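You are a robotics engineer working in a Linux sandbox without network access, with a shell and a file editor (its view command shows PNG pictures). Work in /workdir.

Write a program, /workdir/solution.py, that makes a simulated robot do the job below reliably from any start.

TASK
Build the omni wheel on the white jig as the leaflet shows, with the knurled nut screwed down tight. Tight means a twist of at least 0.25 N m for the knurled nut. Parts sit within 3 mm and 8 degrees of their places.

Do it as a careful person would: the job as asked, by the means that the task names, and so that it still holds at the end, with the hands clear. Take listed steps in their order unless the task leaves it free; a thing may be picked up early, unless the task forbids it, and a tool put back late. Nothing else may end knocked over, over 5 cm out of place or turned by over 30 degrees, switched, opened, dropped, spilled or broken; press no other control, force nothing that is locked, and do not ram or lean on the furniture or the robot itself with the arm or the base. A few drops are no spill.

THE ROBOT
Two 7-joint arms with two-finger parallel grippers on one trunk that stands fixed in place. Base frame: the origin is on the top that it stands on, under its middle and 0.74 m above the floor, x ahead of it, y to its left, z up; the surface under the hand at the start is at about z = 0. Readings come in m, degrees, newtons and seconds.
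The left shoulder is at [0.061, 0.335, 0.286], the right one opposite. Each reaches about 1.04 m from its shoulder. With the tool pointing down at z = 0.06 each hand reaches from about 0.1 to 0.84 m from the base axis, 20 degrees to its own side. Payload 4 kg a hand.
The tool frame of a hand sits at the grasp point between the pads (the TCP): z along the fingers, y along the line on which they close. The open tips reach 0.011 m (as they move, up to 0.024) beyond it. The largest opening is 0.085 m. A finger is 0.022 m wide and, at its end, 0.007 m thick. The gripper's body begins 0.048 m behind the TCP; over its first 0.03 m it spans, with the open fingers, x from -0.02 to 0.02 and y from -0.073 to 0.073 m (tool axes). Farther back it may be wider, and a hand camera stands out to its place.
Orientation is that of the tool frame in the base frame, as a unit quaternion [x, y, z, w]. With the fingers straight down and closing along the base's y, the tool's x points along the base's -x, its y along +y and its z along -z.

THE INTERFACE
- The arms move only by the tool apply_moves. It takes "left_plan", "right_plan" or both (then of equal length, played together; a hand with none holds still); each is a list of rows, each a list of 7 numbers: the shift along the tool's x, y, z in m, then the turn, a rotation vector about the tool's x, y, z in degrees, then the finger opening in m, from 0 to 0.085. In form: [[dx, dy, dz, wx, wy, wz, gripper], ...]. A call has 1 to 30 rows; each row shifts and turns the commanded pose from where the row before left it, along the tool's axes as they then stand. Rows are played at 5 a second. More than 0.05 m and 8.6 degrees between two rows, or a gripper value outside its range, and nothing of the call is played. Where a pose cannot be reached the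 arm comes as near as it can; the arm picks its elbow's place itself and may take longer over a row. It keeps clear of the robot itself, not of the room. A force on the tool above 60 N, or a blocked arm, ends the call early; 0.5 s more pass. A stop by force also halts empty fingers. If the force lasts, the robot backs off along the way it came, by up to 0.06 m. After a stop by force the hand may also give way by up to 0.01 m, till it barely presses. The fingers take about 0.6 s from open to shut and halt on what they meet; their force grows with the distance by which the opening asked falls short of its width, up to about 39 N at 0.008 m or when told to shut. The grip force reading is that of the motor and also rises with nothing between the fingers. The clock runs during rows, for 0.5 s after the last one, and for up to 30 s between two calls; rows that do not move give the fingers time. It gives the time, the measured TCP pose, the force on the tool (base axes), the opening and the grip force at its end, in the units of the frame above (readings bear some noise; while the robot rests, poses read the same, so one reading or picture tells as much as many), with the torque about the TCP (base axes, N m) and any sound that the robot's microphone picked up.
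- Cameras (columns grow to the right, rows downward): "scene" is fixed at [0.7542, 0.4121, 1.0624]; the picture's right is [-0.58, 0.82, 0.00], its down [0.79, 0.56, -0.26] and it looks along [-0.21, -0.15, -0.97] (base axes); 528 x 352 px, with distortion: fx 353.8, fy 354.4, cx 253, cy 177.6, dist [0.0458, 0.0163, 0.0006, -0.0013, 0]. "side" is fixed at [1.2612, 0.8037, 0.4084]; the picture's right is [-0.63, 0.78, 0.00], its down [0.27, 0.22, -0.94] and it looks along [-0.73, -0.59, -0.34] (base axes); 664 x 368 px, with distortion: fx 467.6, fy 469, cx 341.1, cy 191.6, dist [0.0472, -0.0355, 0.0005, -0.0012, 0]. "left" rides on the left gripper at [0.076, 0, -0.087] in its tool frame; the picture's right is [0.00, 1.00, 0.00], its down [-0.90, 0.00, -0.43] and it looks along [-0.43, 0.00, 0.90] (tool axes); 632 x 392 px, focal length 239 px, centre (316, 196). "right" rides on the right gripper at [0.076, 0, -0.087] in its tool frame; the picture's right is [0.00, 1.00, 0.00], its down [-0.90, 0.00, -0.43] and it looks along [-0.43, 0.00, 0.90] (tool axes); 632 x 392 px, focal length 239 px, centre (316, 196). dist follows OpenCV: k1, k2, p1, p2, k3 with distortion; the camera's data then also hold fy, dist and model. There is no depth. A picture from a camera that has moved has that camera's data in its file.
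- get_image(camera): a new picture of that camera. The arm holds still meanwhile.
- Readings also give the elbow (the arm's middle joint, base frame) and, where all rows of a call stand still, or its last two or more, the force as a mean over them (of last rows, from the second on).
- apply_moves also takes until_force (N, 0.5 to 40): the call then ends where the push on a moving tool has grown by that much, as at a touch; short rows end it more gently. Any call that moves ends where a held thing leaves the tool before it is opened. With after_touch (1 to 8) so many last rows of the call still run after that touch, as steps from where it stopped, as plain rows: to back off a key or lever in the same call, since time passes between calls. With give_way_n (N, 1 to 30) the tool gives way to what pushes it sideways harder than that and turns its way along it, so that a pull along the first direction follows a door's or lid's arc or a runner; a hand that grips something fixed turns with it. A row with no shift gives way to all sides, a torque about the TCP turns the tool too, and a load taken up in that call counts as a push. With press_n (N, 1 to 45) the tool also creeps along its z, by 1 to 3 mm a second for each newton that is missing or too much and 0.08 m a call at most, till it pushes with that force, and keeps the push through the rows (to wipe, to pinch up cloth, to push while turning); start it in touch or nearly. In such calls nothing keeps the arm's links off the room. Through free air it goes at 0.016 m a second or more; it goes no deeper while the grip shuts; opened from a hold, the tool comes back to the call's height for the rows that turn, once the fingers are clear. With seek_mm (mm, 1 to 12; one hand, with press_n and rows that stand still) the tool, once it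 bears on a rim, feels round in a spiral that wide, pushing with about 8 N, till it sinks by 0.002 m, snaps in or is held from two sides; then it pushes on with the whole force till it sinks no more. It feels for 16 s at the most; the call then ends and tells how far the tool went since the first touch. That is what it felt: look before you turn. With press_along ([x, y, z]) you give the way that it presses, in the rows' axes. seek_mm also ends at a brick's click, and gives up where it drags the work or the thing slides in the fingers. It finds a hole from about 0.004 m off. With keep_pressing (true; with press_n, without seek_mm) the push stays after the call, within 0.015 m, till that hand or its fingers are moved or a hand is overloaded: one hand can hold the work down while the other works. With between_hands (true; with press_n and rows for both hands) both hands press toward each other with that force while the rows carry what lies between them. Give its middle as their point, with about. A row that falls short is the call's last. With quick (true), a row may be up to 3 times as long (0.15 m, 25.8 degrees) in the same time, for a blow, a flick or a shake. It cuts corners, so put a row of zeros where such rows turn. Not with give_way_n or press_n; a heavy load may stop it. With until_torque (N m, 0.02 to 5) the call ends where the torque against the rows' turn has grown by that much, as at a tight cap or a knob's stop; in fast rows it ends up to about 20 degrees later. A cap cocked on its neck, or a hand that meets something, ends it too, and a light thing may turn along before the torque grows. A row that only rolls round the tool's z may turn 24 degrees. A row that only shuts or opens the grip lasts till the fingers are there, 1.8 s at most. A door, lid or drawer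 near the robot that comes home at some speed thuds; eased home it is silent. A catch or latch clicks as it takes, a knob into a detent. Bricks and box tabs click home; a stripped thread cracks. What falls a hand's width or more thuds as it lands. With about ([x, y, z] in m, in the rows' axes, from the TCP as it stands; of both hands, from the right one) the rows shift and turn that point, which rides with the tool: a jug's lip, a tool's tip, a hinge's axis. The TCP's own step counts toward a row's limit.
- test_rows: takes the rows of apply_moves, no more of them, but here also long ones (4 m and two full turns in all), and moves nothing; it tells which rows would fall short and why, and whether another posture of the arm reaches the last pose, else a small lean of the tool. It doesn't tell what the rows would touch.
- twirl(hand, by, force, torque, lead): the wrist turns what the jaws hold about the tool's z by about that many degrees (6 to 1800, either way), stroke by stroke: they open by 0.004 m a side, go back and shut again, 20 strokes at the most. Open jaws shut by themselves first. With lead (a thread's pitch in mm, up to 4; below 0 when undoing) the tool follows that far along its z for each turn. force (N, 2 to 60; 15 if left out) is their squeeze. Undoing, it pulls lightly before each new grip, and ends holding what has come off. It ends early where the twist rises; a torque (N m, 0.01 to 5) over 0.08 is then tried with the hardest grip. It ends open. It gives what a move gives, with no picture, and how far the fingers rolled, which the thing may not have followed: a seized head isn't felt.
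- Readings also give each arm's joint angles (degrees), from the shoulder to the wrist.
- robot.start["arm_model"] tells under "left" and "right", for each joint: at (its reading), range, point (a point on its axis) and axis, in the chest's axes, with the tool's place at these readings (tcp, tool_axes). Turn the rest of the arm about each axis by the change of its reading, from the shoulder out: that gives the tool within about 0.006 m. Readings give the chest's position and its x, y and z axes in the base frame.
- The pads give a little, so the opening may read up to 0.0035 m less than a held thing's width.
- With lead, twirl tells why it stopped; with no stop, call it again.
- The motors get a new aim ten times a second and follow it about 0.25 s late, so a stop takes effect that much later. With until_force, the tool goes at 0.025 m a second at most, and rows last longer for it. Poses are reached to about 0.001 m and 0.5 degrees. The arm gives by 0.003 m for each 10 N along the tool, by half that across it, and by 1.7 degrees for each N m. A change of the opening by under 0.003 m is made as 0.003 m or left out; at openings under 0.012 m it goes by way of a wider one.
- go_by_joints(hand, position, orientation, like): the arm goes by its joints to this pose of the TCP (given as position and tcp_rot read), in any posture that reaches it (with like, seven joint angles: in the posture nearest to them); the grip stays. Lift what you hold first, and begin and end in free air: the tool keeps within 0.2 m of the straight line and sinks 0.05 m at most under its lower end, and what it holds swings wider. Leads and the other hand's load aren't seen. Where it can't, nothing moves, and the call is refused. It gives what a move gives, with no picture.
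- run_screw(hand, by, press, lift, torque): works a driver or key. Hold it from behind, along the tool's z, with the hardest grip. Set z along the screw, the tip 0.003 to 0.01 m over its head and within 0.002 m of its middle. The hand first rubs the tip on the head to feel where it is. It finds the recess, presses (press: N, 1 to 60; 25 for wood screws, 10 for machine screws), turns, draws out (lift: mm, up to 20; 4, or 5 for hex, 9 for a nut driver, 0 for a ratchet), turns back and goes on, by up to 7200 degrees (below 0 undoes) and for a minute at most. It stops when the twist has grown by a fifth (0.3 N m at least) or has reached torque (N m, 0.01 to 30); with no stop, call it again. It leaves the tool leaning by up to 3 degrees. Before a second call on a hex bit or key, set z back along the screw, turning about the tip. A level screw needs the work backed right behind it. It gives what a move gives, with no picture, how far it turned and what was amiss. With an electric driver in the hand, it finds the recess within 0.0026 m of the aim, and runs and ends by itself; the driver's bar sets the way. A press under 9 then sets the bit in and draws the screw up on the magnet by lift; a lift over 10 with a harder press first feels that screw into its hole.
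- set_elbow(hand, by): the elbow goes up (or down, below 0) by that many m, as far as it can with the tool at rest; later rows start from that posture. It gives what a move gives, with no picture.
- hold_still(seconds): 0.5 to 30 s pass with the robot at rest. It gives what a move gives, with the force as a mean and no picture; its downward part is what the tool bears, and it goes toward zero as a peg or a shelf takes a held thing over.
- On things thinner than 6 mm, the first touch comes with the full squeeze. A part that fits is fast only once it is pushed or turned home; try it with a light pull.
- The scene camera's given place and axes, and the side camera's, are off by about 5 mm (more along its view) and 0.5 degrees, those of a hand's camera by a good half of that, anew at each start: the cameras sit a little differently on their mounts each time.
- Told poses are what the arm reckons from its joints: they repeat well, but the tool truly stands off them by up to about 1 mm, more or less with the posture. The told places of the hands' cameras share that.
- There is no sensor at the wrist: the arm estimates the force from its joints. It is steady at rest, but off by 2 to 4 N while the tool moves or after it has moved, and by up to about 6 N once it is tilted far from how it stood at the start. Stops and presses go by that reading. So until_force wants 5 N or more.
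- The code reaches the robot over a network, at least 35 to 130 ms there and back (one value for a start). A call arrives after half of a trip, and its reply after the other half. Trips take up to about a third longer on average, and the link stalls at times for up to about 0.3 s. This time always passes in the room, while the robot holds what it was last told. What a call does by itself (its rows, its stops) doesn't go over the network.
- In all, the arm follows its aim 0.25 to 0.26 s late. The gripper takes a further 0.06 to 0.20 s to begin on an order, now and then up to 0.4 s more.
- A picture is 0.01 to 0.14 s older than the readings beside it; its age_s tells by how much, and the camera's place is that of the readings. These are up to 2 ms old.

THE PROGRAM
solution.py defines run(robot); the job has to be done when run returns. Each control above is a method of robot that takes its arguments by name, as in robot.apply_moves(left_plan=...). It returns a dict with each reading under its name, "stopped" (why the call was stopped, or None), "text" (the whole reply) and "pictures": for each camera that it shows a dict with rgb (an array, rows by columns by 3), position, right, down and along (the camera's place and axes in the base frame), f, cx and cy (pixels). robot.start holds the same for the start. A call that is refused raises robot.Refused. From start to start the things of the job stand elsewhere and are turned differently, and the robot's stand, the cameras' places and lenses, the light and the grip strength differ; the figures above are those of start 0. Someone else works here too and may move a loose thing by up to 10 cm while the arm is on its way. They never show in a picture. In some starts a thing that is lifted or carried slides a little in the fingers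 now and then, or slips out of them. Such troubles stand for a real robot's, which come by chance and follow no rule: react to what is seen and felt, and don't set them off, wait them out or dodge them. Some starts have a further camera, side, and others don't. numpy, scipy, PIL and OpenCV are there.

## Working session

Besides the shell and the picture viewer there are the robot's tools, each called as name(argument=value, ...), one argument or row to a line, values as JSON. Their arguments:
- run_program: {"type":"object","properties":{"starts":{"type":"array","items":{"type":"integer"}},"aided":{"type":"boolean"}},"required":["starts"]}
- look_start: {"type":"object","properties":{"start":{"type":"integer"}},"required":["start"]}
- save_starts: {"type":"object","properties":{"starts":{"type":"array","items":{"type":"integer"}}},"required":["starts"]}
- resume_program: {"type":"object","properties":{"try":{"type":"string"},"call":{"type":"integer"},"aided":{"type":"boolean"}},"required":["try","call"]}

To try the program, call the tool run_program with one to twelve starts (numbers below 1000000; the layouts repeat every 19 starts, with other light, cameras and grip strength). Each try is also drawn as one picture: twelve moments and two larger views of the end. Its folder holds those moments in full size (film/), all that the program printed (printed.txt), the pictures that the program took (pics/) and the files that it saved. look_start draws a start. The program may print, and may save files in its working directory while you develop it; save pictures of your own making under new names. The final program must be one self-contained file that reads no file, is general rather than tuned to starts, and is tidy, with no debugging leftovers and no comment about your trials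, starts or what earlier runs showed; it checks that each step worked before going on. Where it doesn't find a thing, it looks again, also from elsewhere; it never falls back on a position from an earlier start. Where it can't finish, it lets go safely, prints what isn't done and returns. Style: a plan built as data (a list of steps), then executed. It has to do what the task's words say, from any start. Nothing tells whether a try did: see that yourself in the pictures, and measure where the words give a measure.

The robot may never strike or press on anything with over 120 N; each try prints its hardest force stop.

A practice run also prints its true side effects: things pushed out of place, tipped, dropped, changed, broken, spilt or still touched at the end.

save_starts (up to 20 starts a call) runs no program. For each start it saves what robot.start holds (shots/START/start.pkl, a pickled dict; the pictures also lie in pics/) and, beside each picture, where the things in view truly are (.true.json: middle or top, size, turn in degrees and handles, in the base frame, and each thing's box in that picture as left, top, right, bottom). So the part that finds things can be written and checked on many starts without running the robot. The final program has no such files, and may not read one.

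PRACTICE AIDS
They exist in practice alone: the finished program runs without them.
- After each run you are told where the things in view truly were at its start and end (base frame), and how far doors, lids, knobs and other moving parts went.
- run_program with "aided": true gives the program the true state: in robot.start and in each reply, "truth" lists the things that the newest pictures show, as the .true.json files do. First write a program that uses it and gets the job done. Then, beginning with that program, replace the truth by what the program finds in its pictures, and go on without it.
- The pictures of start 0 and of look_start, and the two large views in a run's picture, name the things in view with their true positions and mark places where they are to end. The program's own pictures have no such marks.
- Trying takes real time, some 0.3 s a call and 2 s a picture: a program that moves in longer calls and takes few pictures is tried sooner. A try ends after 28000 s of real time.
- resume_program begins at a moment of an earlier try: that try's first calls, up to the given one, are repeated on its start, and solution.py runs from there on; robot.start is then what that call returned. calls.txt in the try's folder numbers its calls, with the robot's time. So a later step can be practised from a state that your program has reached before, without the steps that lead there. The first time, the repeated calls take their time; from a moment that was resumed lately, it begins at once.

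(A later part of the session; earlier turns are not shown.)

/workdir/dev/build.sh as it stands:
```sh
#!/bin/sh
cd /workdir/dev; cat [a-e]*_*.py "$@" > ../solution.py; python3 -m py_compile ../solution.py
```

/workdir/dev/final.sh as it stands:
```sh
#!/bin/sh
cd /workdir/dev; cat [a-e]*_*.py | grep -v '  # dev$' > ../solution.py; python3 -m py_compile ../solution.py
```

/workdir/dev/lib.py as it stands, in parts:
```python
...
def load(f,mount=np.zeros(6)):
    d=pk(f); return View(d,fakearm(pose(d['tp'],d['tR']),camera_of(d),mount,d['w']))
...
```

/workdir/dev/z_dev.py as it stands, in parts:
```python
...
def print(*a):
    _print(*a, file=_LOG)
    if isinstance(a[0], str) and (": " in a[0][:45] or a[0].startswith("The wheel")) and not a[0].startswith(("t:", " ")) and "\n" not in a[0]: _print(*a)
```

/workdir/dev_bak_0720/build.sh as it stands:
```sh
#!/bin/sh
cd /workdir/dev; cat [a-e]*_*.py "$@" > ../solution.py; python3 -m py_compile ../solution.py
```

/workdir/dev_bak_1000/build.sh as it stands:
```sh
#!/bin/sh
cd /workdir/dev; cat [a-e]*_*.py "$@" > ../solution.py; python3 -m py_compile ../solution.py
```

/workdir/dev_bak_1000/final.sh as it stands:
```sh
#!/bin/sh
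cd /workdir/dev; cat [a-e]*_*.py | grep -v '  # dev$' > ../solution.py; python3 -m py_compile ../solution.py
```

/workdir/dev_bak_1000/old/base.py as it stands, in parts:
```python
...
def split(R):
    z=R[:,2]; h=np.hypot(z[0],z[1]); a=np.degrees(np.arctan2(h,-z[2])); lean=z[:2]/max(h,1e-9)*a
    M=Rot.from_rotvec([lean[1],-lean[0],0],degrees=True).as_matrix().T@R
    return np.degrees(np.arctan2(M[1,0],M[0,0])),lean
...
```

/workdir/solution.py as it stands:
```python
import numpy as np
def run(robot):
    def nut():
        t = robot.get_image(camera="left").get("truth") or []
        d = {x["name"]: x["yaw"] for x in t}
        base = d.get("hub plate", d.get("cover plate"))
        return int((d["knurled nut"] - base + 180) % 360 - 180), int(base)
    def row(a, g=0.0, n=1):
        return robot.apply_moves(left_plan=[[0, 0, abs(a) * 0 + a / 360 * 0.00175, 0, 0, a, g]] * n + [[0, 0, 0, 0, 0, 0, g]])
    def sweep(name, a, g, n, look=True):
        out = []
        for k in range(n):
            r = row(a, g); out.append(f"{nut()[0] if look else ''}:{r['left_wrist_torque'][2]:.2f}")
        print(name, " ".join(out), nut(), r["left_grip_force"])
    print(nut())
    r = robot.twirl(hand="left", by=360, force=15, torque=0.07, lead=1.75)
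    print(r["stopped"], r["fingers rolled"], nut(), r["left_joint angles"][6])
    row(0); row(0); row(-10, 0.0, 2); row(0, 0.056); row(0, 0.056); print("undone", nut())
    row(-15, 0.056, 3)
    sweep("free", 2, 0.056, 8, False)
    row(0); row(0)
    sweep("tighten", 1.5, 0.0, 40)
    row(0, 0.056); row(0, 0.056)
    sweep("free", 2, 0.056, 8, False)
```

resume_program(
  try="038_start612",
  call=350,
  aided=true,
)

```text
start 612: the program ran to its end; ended at 726 s after 113 calls; force stops 0; side effects: none; picture: runs/043_start612/film.png
truly, at the start (base frame, m): hub plate middle [0.503, 0.341, 0.031], turned 59.0 degrees; middle plate middle [0.725, 0.113, 0.013], turned 28.0 degrees; cover plate middle [0.915, 0.222, 0.004], turned -118.0 degrees; thrust washer middle [0.576, 0.137, 0.004], turned 31.0 degrees; wheel roller middle [0.365, 0.259, 0.018], turned 180.0 degrees; wheel roller middle [0.312, 0.259, 0.018], turned 180.0 degrees; wheel roller middle [0.261, 0.259, 0.018], turned 180.0 degrees; wheel roller middle [0.208, 0.259, 0.018], turned 180.0 degrees; wheel roller middle [0.156, 0.259, 0.018], turned 180.0 degrees; wheel roller middle [0.365, 0.175, 0.018], turned 180.0 degrees; wheel roller middle [0.312, 0.175, 0.018], turned 180.0 degrees; wheel roller middle [0.261, 0.175, 0.018], turned 180.0 degrees; wheel roller middle [0.208, 0.175, 0.018], turned 180.0 degrees; wheel roller middle [0.156, 0.175, 0.018], turned 180.0 degrees; knurled nut middle [0.649, 0.298, 0.007], turned 40.0 degrees; leaflet middle [0.547, -0.131, 0.133], turned -170.0 degrees
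truly, at the end (base frame, m): hub plate middle [0.504, 0.201, 0.051], turned 34.0 degrees; middle plate middle [0.505, 0.202, 0.044], turned 33.0 degrees; cover plate middle [0.504, 0.2, 0.06], turned -111.0 degrees; thrust washer middle [0.505, 0.202, 0.068], turned 30.0 degrees; wheel roller middle [0.491, 0.25, 0.028], turned -74.0 degrees; wheel roller middle [0.488, 0.155, 0.028], turned -110.0 degrees; wheel roller middle [0.523, 0.249, 0.053], turned -110.0 degrees; wheel roller middle [0.463, 0.174, 0.053], turned 34.0 degrees; wheel roller middle [0.555, 0.2, 0.053], turned 177.0 degrees; wheel roller middle [0.547, 0.23, 0.028], turned -146.0 degrees; wheel roller middle [0.455, 0.204, 0.028], turned 178.0 degrees; wheel roller middle [0.545, 0.171, 0.028], turned 141.0 degrees; wheel roller middle [0.466, 0.233, 0.053], turned -39.0 degrees; wheel roller middle [0.519, 0.154, 0.053], turned -74.0 degrees; knurled nut middle [0.505, 0.202, 0.079], turned 161.0 degrees; leaflet middle [0.547, -0.131, 0.133], turned -170.0 degrees
(11, 33)
the twist at the wrist rose to the torque asked for 202.0 (149, 35) 64.4
undone (165, 39)
free :0.00 :0.00 :0.01 :0.05 :0.08 :0.18 :0.12 :0.15 (165, 39) 0.1
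tighten 164:0.18 163:0.15 161:0.12 161:0.14 160:0.13 160:0.11 159:0.06 159:0.10 157:0.10 156:0.10 154:0.19 153:0.21 152:0.29 150:0.31 148:0.37 147:0.42 146:0.42 144:0.44 143:0.43 141:0.47 140:0.55 139:0.60 138:0.64 137:0.60 135:0.56 134:0.66 133:0.69 133:0.72 132:0.80 131:0.82 130:0.85 130:0.83 130:0.73 129:0.75 129:0.70 129:0.73 128:0.75 128:0.70 127:0.68 127:0.68 (127, 33) 44.8
free :0.07 :0.13 :0.11 :0.07 :0.04 :0.11 :0.15 :0.10 (127, 34) 0.0
```

resume_program(
  try="040_start716",
  call=372,
  aided=true,
)

```text
start 716: the program ran to its end; ended at 758 s after 113 calls; force stops 0; side effects: none; picture: runs/044_start716/film.png
truly, at the start (base frame, m): hub plate middle [0.559, 0.294, 0.031], turned -67.0 degrees; middle plate middle [0.752, 0.318, 0.013], turned 147.0 degrees; cover plate middle [0.95, 0.169, 0.004], turned -29.0 degrees; thrust washer middle [0.542, 0.12, 0.004], turned 124.0 degrees; wheel roller middle [0.365, 0.259, 0.018], turned 180.0 degrees; wheel roller middle [0.312, 0.259, 0.018], turned 180.0 degrees; wheel roller middle [0.261, 0.259, 0.018], turned 180.0 degrees; wheel roller middle [0.208, 0.259, 0.018], turned 180.0 degrees; wheel roller middle [0.156, 0.259, 0.018], turned 180.0 degrees; wheel roller middle [0.365, 0.175, 0.018], turned 180.0 degrees; wheel roller middle [0.312, 0.175, 0.018], turned 180.0 degrees; wheel roller middle [0.261, 0.175, 0.018], turned 180.0 degrees; wheel roller middle [0.208, 0.175, 0.018], turned 180.0 degrees; wheel roller middle [0.156, 0.175, 0.018], turned 180.0 degrees; knurled nut middle [0.788, -0.059, 0.007], turned 102.0 degrees; leaflet middle [0.494, -0.047, 0.133], turned -173.0 degrees
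truly, at the end (base frame, m): hub plate middle [0.504, 0.203, 0.051], turned -39.0 degrees; middle plate middle [0.505, 0.202, 0.044], turned 178.0 degrees; cover plate middle [0.507, 0.201, 0.06], turned -38.0 degrees; thrust washer middle [0.506, 0.201, 0.068], turned 123.0 degrees; wheel roller middle [0.492, 0.251, 0.028], turned -75.0 degrees; wheel roller middle [0.488, 0.155, 0.028], turned -110.0 degrees; wheel roller middle [0.522, 0.249, 0.053], turned -110.0 degrees; wheel roller middle [0.464, 0.174, 0.053], turned 34.0 degrees; wheel roller middle [0.556, 0.2, 0.053], turned 178.0 degrees; wheel roller middle [0.547, 0.23, 0.028], turned -147.0 degrees; wheel roller middle [0.455, 0.204, 0.028], turned 178.0 degrees; wheel roller middle [0.544, 0.171, 0.028], turned 142.0 degrees; wheel roller middle [0.466, 0.233, 0.053], turned -38.0 degrees; wheel roller middle [0.519, 0.154, 0.053], turned -74.0 degrees; knurled nut middle [0.505, 0.202, 0.079], turned -127.0 degrees; leaflet middle [0.494, -0.047, 0.133], turned -173.0 degrees
(149, -39)
the twist at the wrist rose to the torque asked for 221.0 (-74, -36) 36.3
undone (-58, -33)
free :-0.01 :-0.05 :-0.14 :-0.08 :-0.11 :-0.12 :-0.06 :-0.06 (-58, -33) 0.0
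tighten -58:-0.12 -60:-0.12 -61:-0.09 -63:-0.01 -64:0.01 -66:-0.01 -67:-0.03 -67:-0.01 -68:-0.05 -69:-0.13 -69:-0.09 -70:-0.06 -71:-0.03 -73:0.03 -74:0.11 -75:0.13 -77:0.19 -78:0.15 -80:0.21 -81:0.21 -82:0.25 -83:0.20 -85:0.21 -86:0.29 -86:0.37 -87:0.34 -87:0.24 -87:0.34 -87:0.38 -87:0.31 -87:0.27 -87:0.28 -88:0.21 -88:0.18 -88:0.08 -88:0.06 -88:0.02 -88:0.04 -88:0.15 -88:0.12 (-88, -39) 22.1
free :0.03 :-0.12 :-0.14 :-0.13 :-0.12 :-0.16 :-0.27 :-0.32 (-88, -39) 0.0
```

resume_program(
  try="040_start714",
  call=419,
  aided=true,
)

```text
start 714: the program ran to its end; ended at 817 s after 113 calls; force stops 0; side effects: none; picture: runs/045_start714/film.png
truly, at the start (base frame, m): hub plate middle [0.625, 0.295, 0.031], turned 40.0 degrees; middle plate middle [0.725, 0.096, 0.013], turned 173.0 degrees; cover plate middle [0.85, 0.252, 0.004], turned -96.0 degrees; thrust washer middle [0.979, 0.174, 0.004], turned -42.0 degrees; wheel roller middle [0.365, 0.259, 0.018], turned 180.0 degrees; wheel roller middle [0.312, 0.259, 0.018], turned 180.0 degrees; wheel roller middle [0.261, 0.259, 0.018], turned 180.0 degrees; wheel roller middle [0.208, 0.259, 0.018], turned 180.0 degrees; wheel roller middle [0.156, 0.259, 0.018], turned 180.0 degrees; wheel roller middle [0.365, 0.175, 0.018], turned 180.0 degrees; wheel roller middle [0.312, 0.175, 0.018], turned 180.0 degrees; wheel roller middle [0.261, 0.175, 0.018], turned 180.0 degrees; wheel roller middle [0.208, 0.175, 0.018], turned 180.0 degrees; wheel roller middle [0.156, 0.175, 0.018], turned 180.0 degrees; knurled nut middle [0.974, 0.335, 0.007], turned -178.0 degrees; leaflet middle [0.472, -0.179, 0.133], turned -176.0 degrees
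truly, at the end (base frame, m): hub plate middle [0.504, 0.201, 0.051], turned 33.0 degrees; middle plate middle [0.505, 0.202, 0.044], turned 177.0 degrees; cover plate middle [0.505, 0.2, 0.06], turned -111.0 degrees; thrust washer middle [0.505, 0.202, 0.068], turned -59.0 degrees; wheel roller middle [0.492, 0.251, 0.028], turned -74.0 degrees; wheel roller middle [0.487, 0.155, 0.028], turned -110.0 degrees; wheel roller middle [0.523, 0.249, 0.053], turned -111.0 degrees; wheel roller middle [0.463, 0.175, 0.053], turned 33.0 degrees; wheel roller middle [0.555, 0.2, 0.053], turned 177.0 degrees; wheel roller middle [0.547, 0.23, 0.028], turned -147.0 degrees; wheel roller middle [0.454, 0.204, 0.028], turned 177.0 degrees; wheel roller middle [0.544, 0.17, 0.028], turned 142.0 degrees; wheel roller middle [0.466, 0.233, 0.053], turned -39.0 degrees; wheel roller middle [0.519, 0.154, 0.053], turned -74.0 degrees; knurled nut middle [0.505, 0.202, 0.079], turned -50.0 degrees; leaflet middle [0.472, -0.179, 0.133], turned -176.0 degrees
(154, 34)
the twist at the wrist rose to the torque asked for 205.0 (-67, 35) 45.0
undone (-51, 39)
free :0.03 :-0.03 :-0.06 :-0.03 :-0.06 :-0.05 :0.00 :0.00 (-51, 39) 0.0
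tighten -51:-0.04 -53:-0.04 -54:-0.04 -56:0.00 -57:0.03 -58:0.04 -60:0.04 -61:0.03 -62:0.09 -62:0.14 -63:0.11 -63:0.09 -64:0.13 -65:0.17 -67:0.14 -68:0.18 -70:0.18 -71:0.24 -73:0.28 -74:0.28 -76:0.31 -77:0.36 -79:0.36 -80:0.41 -81:0.44 -82:0.42 -82:0.43 -82:0.40 -82:0.35 -82:0.37 -82:0.35 -83:0.29 -83:0.27 -83:0.25 -83:0.20 -83:0.15 -83:0.12 -83:0.10 -83:0.10 -83:0.08 (-83, 33) 20.2
free :-0.04 :-0.07 :0.01 :-0.02 :-0.02 :0.01 :-0.01 :0.08 (-83, 33) 0.0
```

```bash
cd /workdir/dev; sh build.sh z_dev.py
```

```text
(no output)
```

run_program(
  starts=[704,714],
  aided=false,
)

```text
start 704: the program ran to its end; ended at 781 s after 422 calls; force stops 0; side effects: none; picture: runs/046_start704/film.png
truly, at the start (base frame, m): hub plate middle [0.683, 0.291, 0.031], turned 94.0 degrees; middle plate middle [0.653, 0.121, 0.013], turned 14.0 degrees; cover plate middle [0.862, 0.319, 0.004], turned -27.0 degrees; thrust washer middle [0.789, 0.14, 0.004], turned -34.0 degrees; wheel roller middle [0.365, 0.259, 0.018], turned 180.0 degrees; wheel roller middle [0.312, 0.259, 0.018], turned 180.0 degrees; wheel roller middle [0.261, 0.259, 0.018], turned 180.0 degrees; wheel roller middle [0.208, 0.259, 0.018], turned 180.0 degrees; wheel roller middle [0.156, 0.259, 0.018], turned 180.0 degrees; wheel roller middle [0.365, 0.175, 0.018], turned 180.0 degrees; wheel roller middle [0.312, 0.175, 0.018], turned 180.0 degrees; wheel roller middle [0.261, 0.175, 0.018], turned 180.0 degrees; wheel roller middle [0.208, 0.175, 0.018], turned 180.0 degrees; wheel roller middle [0.156, 0.175, 0.018], turned 180.0 degrees; knurled nut middle [0.912, 0.09, 0.007], turned -108.0 degrees; leaflet middle [0.617, -0.158, 0.133], turned -167.0 degrees
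truly, at the end (base frame, m): hub plate middle [0.506, 0.2, 0.051], turned 109.0 degrees; middle plate middle [0.506, 0.202, 0.044], turned 37.0 degrees; cover plate middle [0.507, 0.201, 0.06], turned -36.0 degrees; thrust washer middle [0.506, 0.201, 0.068], turned -37.0 degrees; wheel roller middle [0.489, 0.249, 0.028], turned -71.0 degrees; wheel roller middle [0.49, 0.154, 0.028], turned -107.0 degrees; wheel roller middle [0.52, 0.25, 0.053], turned -107.0 degrees; wheel roller middle [0.465, 0.172, 0.053], turned 37.0 degrees; wheel roller middle [0.556, 0.202, 0.053], turned -179.0 degrees; wheel roller middle [0.545, 0.232, 0.028], turned -143.0 degrees; wheel roller middle [0.455, 0.201, 0.028], turned -179.0 degrees; wheel roller middle [0.546, 0.173, 0.028], turned 145.0 degrees; wheel roller middle [0.465, 0.231, 0.053], turned -35.0 degrees; wheel roller middle [0.521, 0.154, 0.053], turned -71.0 degrees; knurled nut middle [0.505, 0.202, 0.079], turned 20.0 degrees; leaflet middle [0.617, -0.158, 0.133], turned -167.0 degrees
roller 5 in the middle plate: the roller isn't where it was
The wheel is built and its nut is tight.

start 714: the program ran to its end; ended at 1062 s after 479 calls; force stops 0; side effects: none; picture: runs/046_start714/film.png
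truly, at the start (base frame, m): hub plate middle [0.625, 0.295, 0.031], turned 40.0 degrees; middle plate middle [0.725, 0.096, 0.013], turned 173.0 degrees; cover plate middle [0.85, 0.252, 0.004], turned -96.0 degrees; thrust washer middle [0.979, 0.174, 0.004], turned -42.0 degrees; wheel roller middle [0.365, 0.259, 0.018], turned 180.0 degrees; wheel roller middle [0.312, 0.259, 0.018], turned 180.0 degrees; wheel roller middle [0.261, 0.259, 0.018], turned 180.0 degrees; wheel roller middle [0.208, 0.259, 0.018], turned 180.0 degrees; wheel roller middle [0.156, 0.259, 0.018], turned 180.0 degrees; wheel roller middle [0.365, 0.175, 0.018], turned 180.0 degrees; wheel roller middle [0.312, 0.175, 0.018], turned 180.0 degrees; wheel roller middle [0.261, 0.175, 0.018], turned 180.0 degrees; wheel roller middle [0.208, 0.175, 0.018], turned 180.0 degrees; wheel roller middle [0.156, 0.175, 0.018], turned 180.0 degrees; knurled nut middle [0.974, 0.335, 0.007], turned -178.0 degrees; leaflet middle [0.472, -0.179, 0.133], turned -176.0 degrees
truly, at the end (base frame, m): hub plate middle [0.503, 0.201, 0.051], turned 37.0 degrees; middle plate middle [0.505, 0.202, 0.044], turned -179.0 degrees; cover plate middle [0.505, 0.2, 0.06], turned -107.0 degrees; thrust washer middle [0.506, 0.201, 0.068], turned -52.0 degrees; wheel roller middle [0.488, 0.249, 0.028], turned -71.0 degrees; wheel roller middle [0.49, 0.154, 0.028], turned -106.0 degrees; wheel roller middle [0.52, 0.25, 0.053], turned -107.0 degrees; wheel roller middle [0.465, 0.172, 0.053], turned 37.0 degrees; wheel roller middle [0.555, 0.203, 0.053], turned -179.0 degrees; wheel roller middle [0.545, 0.232, 0.028], turned -143.0 degrees; wheel roller middle [0.455, 0.201, 0.028], turned -178.0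 degrees; wheel roller middle [0.546, 0.173, 0.028], turned 146.0 degrees; wheel roller middle [0.464, 0.231, 0.053], turned -35.0 degrees; wheel roller middle [0.522, 0.155, 0.053], turned -71.0 degrees; knurled nut middle [0.505, 0.202, 0.079], turned -44.0 degrees; leaflet middle [0.472, -0.179, 0.133], turned -176.0 degrees
nut started on the stud: the nut isn't where it was
The wheel is built and its nut is tight.
```

```bash
cd /workdir; cp final_040.py solution.py; grep -n -A14 "STEP cover" runs/046_start704/log.txt | cut -c1-200; grep -n -A14 "STEP cover" runs/046_start714/log.txt | cut -c1-200; awk '$2>375 && $2<440' runs/040_start714/calls.txt | tr '\n' ';'; echo; awk '$2>385 && $2<460' runs/040_start704/calls.txt | tr '\n' ';'; ls runs/040_start714/pics | tr '\n' ' ' | cut -c1-1500
```

```text
207:STEP cover plate on the middle plate 388.1
208-  v51 measure cover [860.5 320.2  -0.2] yaw 45.4 d [ 0.9  0.4 -0.2  0.   0.  -0.1] q 0.54 n 674
209-    down 0.008  err [0.6 0.3 0.1] F [-0.2, -0.2, 0.6] w 0.0232 g 0.0 t 396.3 
210-    down 0.0  err [0.  0.4 0.1] F [-0.8, -0.7, 0.0] w 0.0232 g 0.1 t 397.4 
211-    gripped cover (30, 1) err [0.  0.4 0.2] F [-0.7, -0.6, 0.2] w 0.0149 g 39.7 t 398.6 [  5  60   3  68  12  22 -24]
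212-  v52 held cover [730.2 310.5  39.7] yaw 43.9 d [ 0.1 -0.5  0.4 -0.5 -0.2  0.1] q 0.46 n 624
213-  v52 wide cover [730.2 310.4  39.7] yaw 44.0 d [ 0.1 -0.4  0.4  0.  -0.2  0.3] q 0.46 n 637
214-    lower 7  err [ 0.1 -0.   0.2] F [-1.1, -0.1, 0.5] w 0.0149 g 39.9 t 406.6 
215-    lower 3  err [-0.2 -0.1 -0.7] F [0.4, -0.7, -0.2] w 0.0149 g 39.6 t 407.9 
216-    lower 0  err [-0.1 -0.1  0.3] F [0.0, -0.6, -0.1] w 0.0149 g 40.2 t 408.9 
217-    let go cover  err [0.4 0.  0.3] F [0.8, -0.6, -0.7] w 0.0184 g 0.0 t 410.4 [ 12  49  10 100  14   3 -30]
218-  v53 measure cover [729.6 309.1  -0.2] yaw 44.0 d [-0.9 -0.4 -0.2  0.   0.  -0.3] q 0.57 n 723
219-    down 0.008  err [ 0.2 -0.  -0.4] F [0.6, -1.3, 0.1] w 0.0703 g 0.0 t 418.2 
220-    down 0.0  err [ 0.5  0.1 -0.3] F [1.1, -1.9, 1.5] w 0.0703 g 0.1 t 419.3 
221-    gripped cover (0, 0) err [ 0.8 -0.   0.2] F [-1.6, -1.4, 4.0] w 0.0451 g 39.0 t 421.6 [  0  68  -5  44   5  69 -12]
200:STEP cover plate on the middle plate 352.9
201-  v46 measure cover [850.  254.6  -0.2] yaw 48.1 d [ 0.2 -0.7 -0.2  0.   0.  -0.1] q 0.70 n 619
202-    down 0.008  err [ 0.3 -0.4  1. ] F [-0.8, 1.6, 1.7] w 0.0232 g 0.0 t 359.9 
203-    down 0.0  err [ 0.7 -0.1 -0.2] F [-1.6, 1.3, 0.6] w 0.0232 g 0.0 t 360.9 
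204-    gripped cover (30, 1) err [ 0.8 -0.1  0.1] F [-1.5, 1.2, 0.7] w 0.0148 g 19.6 t 362.3 [  2  76  37  38 -69  71 -90]
205-  v47 held cover [730.4 249.9  39.5] yaw 46.4 d [0.1 0.5 0.5 0.3 0.2 0.1] q 0.69 n 303
206-  v47 wide cover [730.5 249.9  39.5] yaw 46.6 d [0.1 0.5 0.5 0.  0.2 0.1] q 0.69 n 302
207-    lower 7  err [-0.1  0.2 -0. ] F [-1.7, 1.3, 0.7] w 0.0148 g 19.9 t 370.0 
208-    lower 3  err [0.1 0.1 0.3] F [-1.1, 1.2, 0.0] w 0.0148 g 19.4 t 371.0 
209-    lower 0  err [ 0.3  0.2 -0. ] F [-0.9, 1.1, 0.1] w 0.0148 g 20.0 t 372.0 
210-    let go cover  err [ 0.1  0.1 -0. ] F [-0.9, 0.8, 0.0] w 0.0188 g 0.1 t 373.4 [  8  61  34  77 -73  62 -65]
211-  v48 measure cover [730.3 250.5  -0.4] yaw 47.0 d [ 0.6  0.2 -0.4  0.   0.   0.3] q 0.59 n 720
212-    down 0.008  err [-0.1 -0.2  0.3] F [-0.6, 2.0, -0.7] w 0.0704 g 0.1 t 380.9 
213-    down 0.0  err [ 0.3 -0.2  0.1] F [-0.7, 1.6, 0.3] w 0.0704 g 0.1 t 381.9 
214-    gripped cover (0, 0) err [ 0.3 -0.3  0.3] F [-1.5, 1.3, -0.1] w 0.046 g 19.2 t 383.8 [ 20  70  44  47 -43  74 -71]
270 375.3 s apply_moves;271 378.5 s apply_moves;272 378.6 s get_image;273 379.8 s apply_moves;274 380.9 s apply_moves;275 381.9 s apply_moves;276 383.6 s apply_moves;277 384.9 s apply_moves;278 386.1 s apply_moves;279 388.6 s apply_moves;280 388.7 s get_image;281 390.1 s apply_moves;282 391.2 s apply_moves;283 392.4 s apply_moves;284 393.4 s apply_moves;285 394.6 s apply_moves;286 396.0 s apply_moves;287 397.2 s apply_moves;288 399.3 s apply_moves;289 399.4 s get_image;290 400.8 s apply_moves;291 402.0 s apply_moves;292 403.0 s apply_moves;293 404.4 s apply_moves;294 405.9 s apply_moves;295 407.1 s apply_moves;296 412.0 s apply_moves;297 412.1 s get_image;298 413.7 s apply_moves;299 414.7 s apply_moves;300 415.9 s apply_moves;301 417.3 s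 apply_moves;302 418.5 s apply_moves;303 419.5 s apply_moves;304 420.5 s apply_moves;305 421.6 s apply_moves;306 423.0 s apply_moves;307 424.2 s apply_moves;308 424.3 s get_image;309 427.8 s apply_moves;310 427.9 s get_image;311 429.0 s apply_moves;312 430.4 s apply_moves;313 431.3 s apply_moves;314 432.7 s apply_moves;315 434.1 s apply_moves;316 435.3 s apply_moves;317 439.2 s apply_moves;318 439.3 s get_image;
265 386.0 s apply_moves;266 387.2 s apply_moves;267 387.4 s get_image;268 391.6 s apply_moves;269 391.7 s get_image;270 395.6 s apply_moves;271 395.7 s get_image;272 397.6 s apply_moves;273 400.7 s apply_moves;274 400.8 s get_image;275 402.0 s apply_moves;276 403.3 s apply_moves;277 404.3 s apply_moves;278 405.8 s apply_moves;279 407.7 s apply_moves;280 411.0 s apply_moves;281 413.1 s apply_moves;282 413.2 s get_image;283 415.4 s apply_moves;284 415.5 s get_image;285 417.4 s apply_moves;286 417.6 s get_image;287 421.2 s apply_moves;288 425.3 s apply_moves;289 425.5 s get_image;290 427.0 s apply_moves;291 428.2 s apply_moves;292 429.3 s apply_moves;293 430.7 s apply_moves;294 432.2 s apply_moves;295 433.4 s apply_moves;296 435.6 s apply_moves;297 435.8 s get_image;298 437.1 s apply_moves;299 438.4 s apply_moves;300 439.4 s apply_moves;301 440.4 s apply_moves;302 441.9 s apply_moves;303 443.3 s apply_moves;304 444.5 s apply_moves;305 445.6 s apply_moves;306 445.8 s get_image;307 447.3 s apply_moves;308 448.6 s apply_moves;309 449.6 s apply_moves;310 451.6 s apply_moves;311 453.0 s apply_moves;312 454.3 s apply_moves;313 458.8 s apply_moves;314 459.0 s get_image;000_left.json 000_left.png 000_right.json 000_right.png 000_scene.json 000_scene.png 000_side.json 000_side.png 005_left.json 005_left.png 007_left.json 007_left.png 009_left.json 009_left.png 012_left.json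 012_left.png 014_left.json 014_left.png 016_left.json 016_left.png 019_left.json 019_left.png 021_left.json 021_left.png 023_left.json 023_left.png 027_left.json 027_left.png 037_left.json 037_left.png 046_left.json 046_left.png 050_left.json 050_left.png 060_left.json 060_left.png 070_left.json 070_left.png 073_left.json 073_left.png 083_left.json 083_left.png 093_left.json 093_left.png 096_left.json 096_left.png 105_left.json 105_left.png 115_left.json 115_left.png 118_left.json 118_left.png 127_left.json 127_left.png 137_left.json 137_left.png 140_left.json 140_left.png 149_left.json 149_left.png 159_left.json 159_left.png 161_left.json 161_left.png 170_left.json 170_left.png 183_left.json 183_left.png 187_left.json 187_left.png 196_left.json 196_left.png 205_left.json 205_left.png 208_left.json 208_left.png 216_left.json 216_left.png 226_left.json 226_left.png 228_left.json 228_left.png 237_left.json 237_left.png 247_left.json 247_left.png 249_left.json 249_left.png 258_left.json 258_left.png 267_left.json 267_left.png 269_left.json 269_left.png 278_left.json 278_left.png 288_left.json 288_left.png 291_left.json 291_left.png 301_left.json 301_left.png 303_left.json 303_left.png 305_left.json 305_left.png 308_left.json 308_left.png 317_left.json 317_left.png 326_left.js
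```

```bash
cd /workdir; awk '$2>348 && $2<376' runs/040_start714/calls.txt | tr '\n' ';'; echo; diff <(awk '{print $1,$4}' runs/040_start714/calls.txt) <(awk '{print $1,$4}' runs/046_start714/calls.txt) | head -6;  awk '$2>348 && $2<376' runs/046_start714/calls.txt | tr '\n' ';'; python3 - <<'EOF'
import cv2, numpy as np
ims=[]
for d,ns in (('040_start714',(249,258,267,269)),('040_start704',(274,282,286,289))):
    row=[]
    for n in ns:
        try:
            im=cv2.imread(f'/workdir/runs/{d}/pics/{n:03d}_left.png'); im=cv2.resize(im,None,fx=0.75,fy=0.75)
        except Exception as e: im=np.zeros((294,474,3),np.uint8)
        cv2.putText(im,f'{d} {n}',(5,20),0,0.6,(0,255,255),2); row.append(im)
    ims.append(np.hstack(row))
cv2.imwrite('/tmp/m.png',np.vstack(ims))
EOF
ls runs/040_start704/pics | grep png | tr '\n' ' ' | cut -c600-1200
```

```text
252 348.1 s apply_moves;253 348.2 s get_image;254 349.8 s apply_moves;255 352.0 s apply_moves;256 352.1 s get_image;257 353.3 s apply_moves;258 354.4 s apply_moves;259 355.4 s apply_moves;260 357.0 s apply_moves;261 359.0 s apply_moves;262 361.9 s apply_moves;263 365.2 s go_by_joints;264 367.2 s apply_moves;265 367.3 s get_image;266 369.4 s apply_moves;267 369.5 s get_image;268 371.3 s apply_moves;269 371.4 s get_image;270 375.3 s apply_moves;
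253,254c253,254
< 253 get_image
< 254 apply_moves
---
> 253 apply_moves
> 254 get_image
249 348.2 s apply_moves;250 349.2 s apply_moves;251 350.4 s apply_moves;252 351.8 s apply_moves;253 352.9 s apply_moves;254 353.1 s get_image;255 354.8 s apply_moves;256 357.2 s apply_moves;257 357.3 s get_image;258 358.7 s apply_moves;259 359.9 s apply_moves;260 360.9 s apply_moves;261 362.3 s apply_moves;262 363.8 s apply_moves;263 365.0 s apply_moves;264 367.5 s apply_moves;265 367.6 s get_image;266 368.8 s apply_moves;267 370.0 s apply_moves;268 371.0 s apply_moves;269 372.0 s apply_moves;270 373.4 s apply_moves;271 374.8 s apply_moves; 273_left.png 279_left.png 281_left.png 284_left.png 287_left.png 296_left.png 305_left.png 307_left.png 309_left.png 313_left.png 321_left.png 323_left.png 325_left.png 329_left.png 337_left.png 347_left.png 355_left.png 367_left.png 369_left.png 377_left.png 387_left.png 395_left.png 405_left.png 407_left.png 415_left.png 425_left.png 432_left.png 434_left.png 442_left.png 444_left.png 453_left.png 462_left.png 471_left.png 479_left.png 487_left.png [ WARN:0@0.038] global loadsave.cpp:275 findDecoder imread_('/workdir/runs/040_start704/pics/274_left.png'): can't open/read file: check file path/integrity
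[ WARN:0@0.040] global loadsave.cpp:275 findDecoder imread_('/workdir/runs/040_start704/pics/282_left.png'): can't open/read file: check file path/integrity
[ WARN:0@0.040] global loadsave.cpp:275 findDecoder imread_('/workdir/runs/040_start704/pics/286_left.png'): can't open/read file: check file path/integrity
[ WARN:0@0.041] global loadsave.cpp:275 findDecoder imread_('/workdir/runs/040_start704/pics/289_left.png'): can't open/read file: check file path/integrity
```

```bash
cd /workdir; python3 - <<'EOF'
import cv2, numpy as np, glob, json
ims=[]
for d,ns in (('040_start714',(256,269,272)),('040_start704',(274,286,289))):
    calls=[int(l.split()[0]) for l in open(f'runs/{d}/calls.txt') if 'get_image' in l]
    pics=sorted(p for p in glob.glob(f'runs/{d}/pics/*_left.png') if '000_' not in p)
    print(len(calls),len(pics))
    row=[]
    for n in ns:
        p=pics[calls.index(n)]; print(p, json.load(open(p[:-3]+'json')).get('position'))
        im=cv2.imread(p); cv2.putText(im,f'{d} {n}',(5,20),0,0.6,(0,255,255),2); row.append(im)
    ims.append(np.hstack(row))
cv2.imwrite('/tmp/m.png',np.vstack(ims))
EOF
cat > solution.py <<'EOF'
def run(robot):
    r = robot.start
    print({k: v for k, v in r.items() if k.startswith("left_") or k in ("t", "stopped")})
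    r = robot.get_image(camera="left")
    print([x for x in r["truth"] if "cover" in x["name"]])
    robot.get_image(camera="scene")
EOF
```

```text
82 82
runs/040_start714/pics/291_left.png [0.7604, 0.4095, 0.117]
runs/040_start714/pics/305_left.png [0.6594, 0.2953, 0.3964]
runs/040_start714/pics/308_left.png [0.8071, 0.3178, 0.1937]
77 77
runs/040_start704/pics/313_left.png [0.8159, 0.3117, 0.1935]
runs/040_start704/pics/325_left.png [0.6606, 0.2963, 0.3966]
runs/040_start704/pics/329_left.png [0.8422, 0.2701, 0.174]
```

View /tmp/m.png

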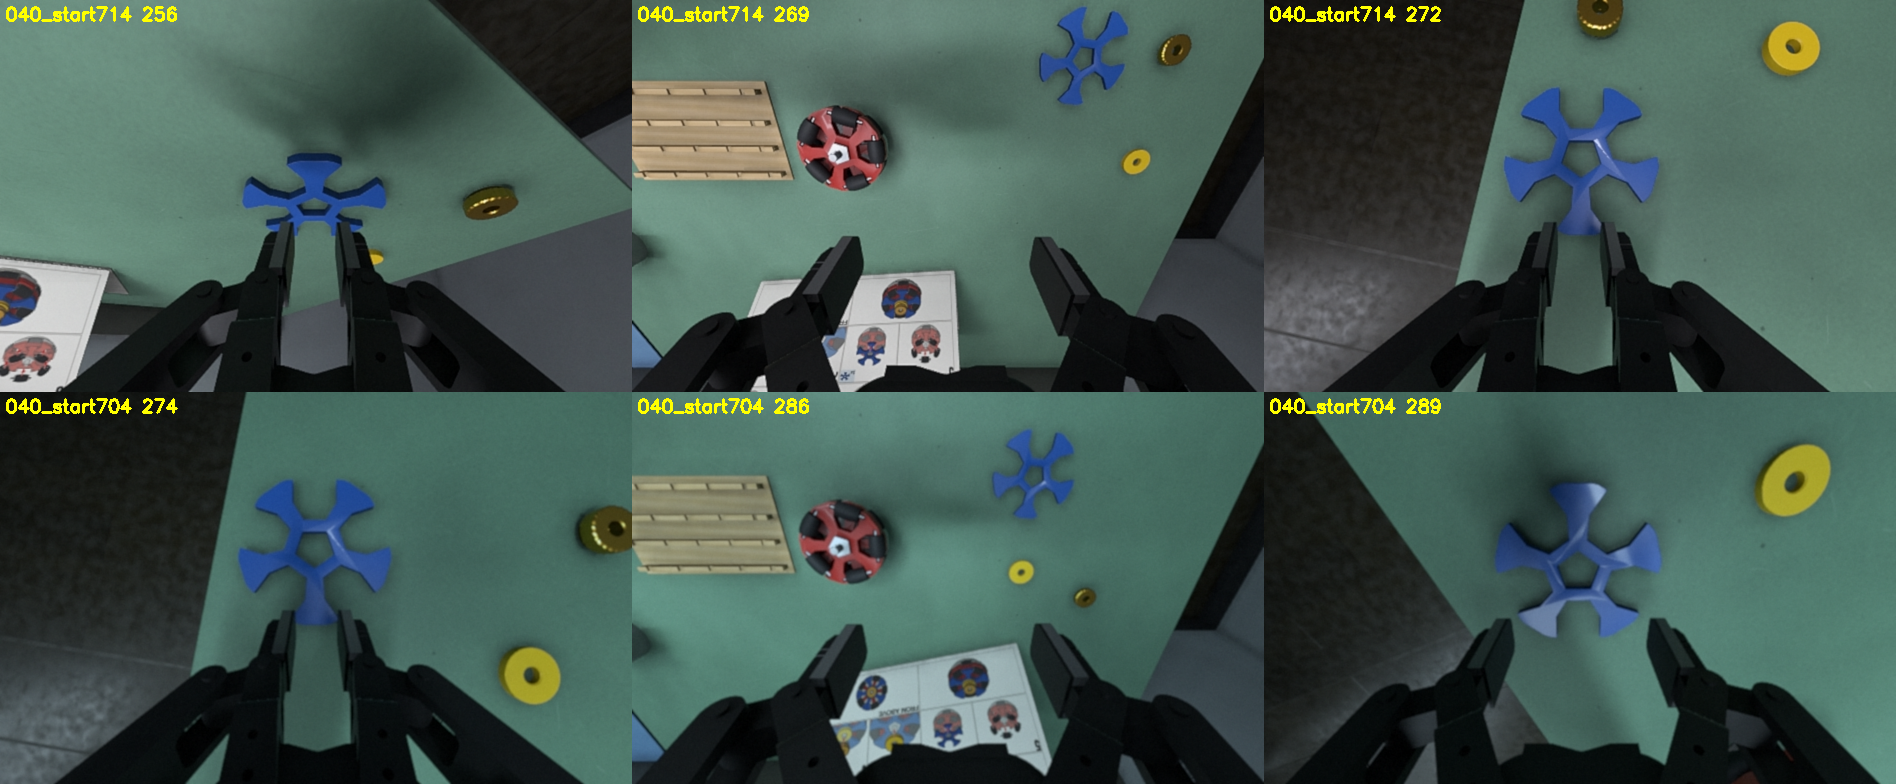

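resume_program(
  try="040_start714",
  call=259,
  aided=true,
)

```text
start 714: the program ran to its end; ended at 356 s after 2 calls; force stops 0; side effects: om cover is still touched; picture: runs/047_start714/film.png
truly, at the start (base frame, m): hub plate middle [0.625, 0.295, 0.031], turned 40.0 degrees; middle plate middle [0.725, 0.096, 0.013], turned 173.0 degrees; cover plate middle [0.85, 0.252, 0.004], turned -96.0 degrees; thrust washer middle [0.979, 0.174, 0.004], turned -42.0 degrees; wheel roller middle [0.365, 0.259, 0.018], turned 180.0 degrees; wheel roller middle [0.312, 0.259, 0.018], turned 180.0 degrees; wheel roller middle [0.261, 0.259, 0.018], turned 180.0 degrees; wheel roller middle [0.208, 0.259, 0.018], turned 180.0 degrees; wheel roller middle [0.156, 0.259, 0.018], turned 180.0 degrees; wheel roller middle [0.365, 0.175, 0.018], turned 180.0 degrees; wheel roller middle [0.312, 0.175, 0.018], turned 180.0 degrees; wheel roller middle [0.261, 0.175, 0.018], turned 180.0 degrees; wheel roller middle [0.208, 0.175, 0.018], turned 180.0 degrees; wheel roller middle [0.156, 0.175, 0.018], turned 180.0 degrees; knurled nut middle [0.974, 0.335, 0.007], turned -178.0 degrees; leaflet middle [0.472, -0.179, 0.133], turned -176.0 degrees
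truly, at the end (base frame, m): hub plate middle [0.504, 0.201, 0.051], turned 37.0 degrees; middle plate middle [0.505, 0.202, 0.044], turned -179.0 degrees; cover plate middle [0.854, 0.323, 0.004], turned -96.0 degrees; thrust washer middle [0.979, 0.174, 0.004], turned -42.0 degrees; wheel roller middle [0.489, 0.25, 0.028], turned -71.0 degrees; wheel roller middle [0.49, 0.154, 0.028], turned -107.0 degrees; wheel roller middle [0.52, 0.25, 0.053], turned -107.0 degrees; wheel roller middle [0.465, 0.172, 0.053], turned 37.0 degrees; wheel roller middle [0.556, 0.203, 0.053], turned -179.0 degrees; wheel roller middle [0.546, 0.232, 0.028], turned -143.0 degrees; wheel roller middle [0.454, 0.201, 0.028], turned -179.0 degrees; wheel roller middle [0.546, 0.173, 0.028], turned 145.0 degrees; wheel roller middle [0.465, 0.232, 0.053], turned -35.0 degrees; wheel roller middle [0.522, 0.155, 0.053], turned -71.0 degrees; knurled nut middle [0.974, 0.335, 0.007], turned -178.0 degrees; leaflet middle [0.472, -0.179, 0.133], turned -176.0 degrees
{'stopped': None, 't': 355.4, 'left_position': [0.8322, 0.289, 0.0341], 'left_tcp_rot': [0.481, 0.837, -0.127, 0.228], 'left_force': [-5.1, 0.5, 8.3], 'left_wrist_torque': [0.24, -0.3, 0.15], 'left_grip_width': 0.0224, 'left_grip_force': 0.0, 'left_joint angles': [2.0, 75.2, 36.8, 37.7, -68.5, 71.2, -90.3], 'left_elbow': [0.4681, 0.3219, 0.39]}
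[{'name': 'cover plate', 'centre': [0.854, 0.323, 0.004], 'size': [0.118, 0.122, 0.008], 'yaw': -96.0, 'tilt': 0, 'foot_top_z': [0.0, 0.008]}]
```

resume_program(
  try="040_start704",
  call=277,
  aided=true,
)

```text
start 704: the program ran to its end; ended at 405 s after 2 calls; force stops 0; side effects: om cover is still touched; picture: runs/048_start704/film.png
truly, at the start (base frame, m): hub plate middle [0.683, 0.291, 0.031], turned 94.0 degrees; middle plate middle [0.653, 0.121, 0.013], turned 14.0 degrees; cover plate middle [0.862, 0.319, 0.004], turned -27.0 degrees; thrust washer middle [0.789, 0.14, 0.004], turned -34.0 degrees; wheel roller middle [0.365, 0.259, 0.018], turned 180.0 degrees; wheel roller middle [0.312, 0.259, 0.018], turned 180.0 degrees; wheel roller middle [0.261, 0.259, 0.018], turned 180.0 degrees; wheel roller middle [0.208, 0.259, 0.018], turned 180.0 degrees; wheel roller middle [0.156, 0.259, 0.018], turned 180.0 degrees; wheel roller middle [0.365, 0.175, 0.018], turned 180.0 degrees; wheel roller middle [0.312, 0.175, 0.018], turned 180.0 degrees; wheel roller middle [0.261, 0.175, 0.018], turned 180.0 degrees; wheel roller middle [0.208, 0.175, 0.018], turned 180.0 degrees; wheel roller middle [0.156, 0.175, 0.018], turned 180.0 degrees; knurled nut middle [0.912, 0.09, 0.007], turned -108.0 degrees; leaflet middle [0.617, -0.158, 0.133], turned -167.0 degrees
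truly, at the end (base frame, m): hub plate middle [0.506, 0.2, 0.051], turned 106.0 degrees; middle plate middle [0.505, 0.202, 0.044], turned 35.0 degrees; cover plate middle [0.793, 0.293, 0.004], turned -26.0 degrees; thrust washer middle [0.789, 0.14, 0.004], turned -34.0 degrees; wheel roller middle [0.491, 0.25, 0.028], turned -74.0 degrees; wheel roller middle [0.488, 0.155, 0.028], turned -110.0 degrees; wheel roller middle [0.522, 0.249, 0.053], turned -109.0 degrees; wheel roller middle [0.463, 0.174, 0.053], turned 35.0 degrees; wheel roller middle [0.556, 0.201, 0.053], turned 179.0 degrees; wheel roller middle [0.547, 0.231, 0.028], turned -146.0 degrees; wheel roller middle [0.455, 0.203, 0.028], turned 178.0 degrees; wheel roller middle [0.545, 0.171, 0.028], turned 143.0 degrees; wheel roller middle [0.465, 0.232, 0.053], turned -37.0 degrees; wheel roller middle [0.52, 0.154, 0.053], turned -74.0 degrees; knurled nut middle [0.912, 0.09, 0.007], turned -108.0 degrees; leaflet middle [0.617, -0.158, 0.133], turned -167.0 degrees
{'stopped': None, 't': 404.3, 'left_position': [0.8242, 0.313, 0.0338], 'left_tcp_rot': [0.962, 0.078, 0.261, -0.021], 'left_force': [-2.6, -0.9, 5.6], 'left_wrist_torque': [-0.16, -0.34, 0.45], 'left_grip_width': 0.0232, 'left_grip_force': 0.4, 'left_joint angles': [5.8, 60.0, 4.1, 68.4, 9.2, 22.3, -21.5], 'left_elbow': [0.423, 0.2991, 0.4959]}
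[{'name': 'cover plate', 'centre': [0.793, 0.293, 0.004], 'size': [0.118, 0.122, 0.008], 'yaw': -26.0, 'tilt': 0, 'foot_top_z': [0.0, 0.008]}]
```

```bash
cd /workdir/dev; sh final.sh; cd ..; cmp solution.py final_040.py && echo same
```

```text
same
```

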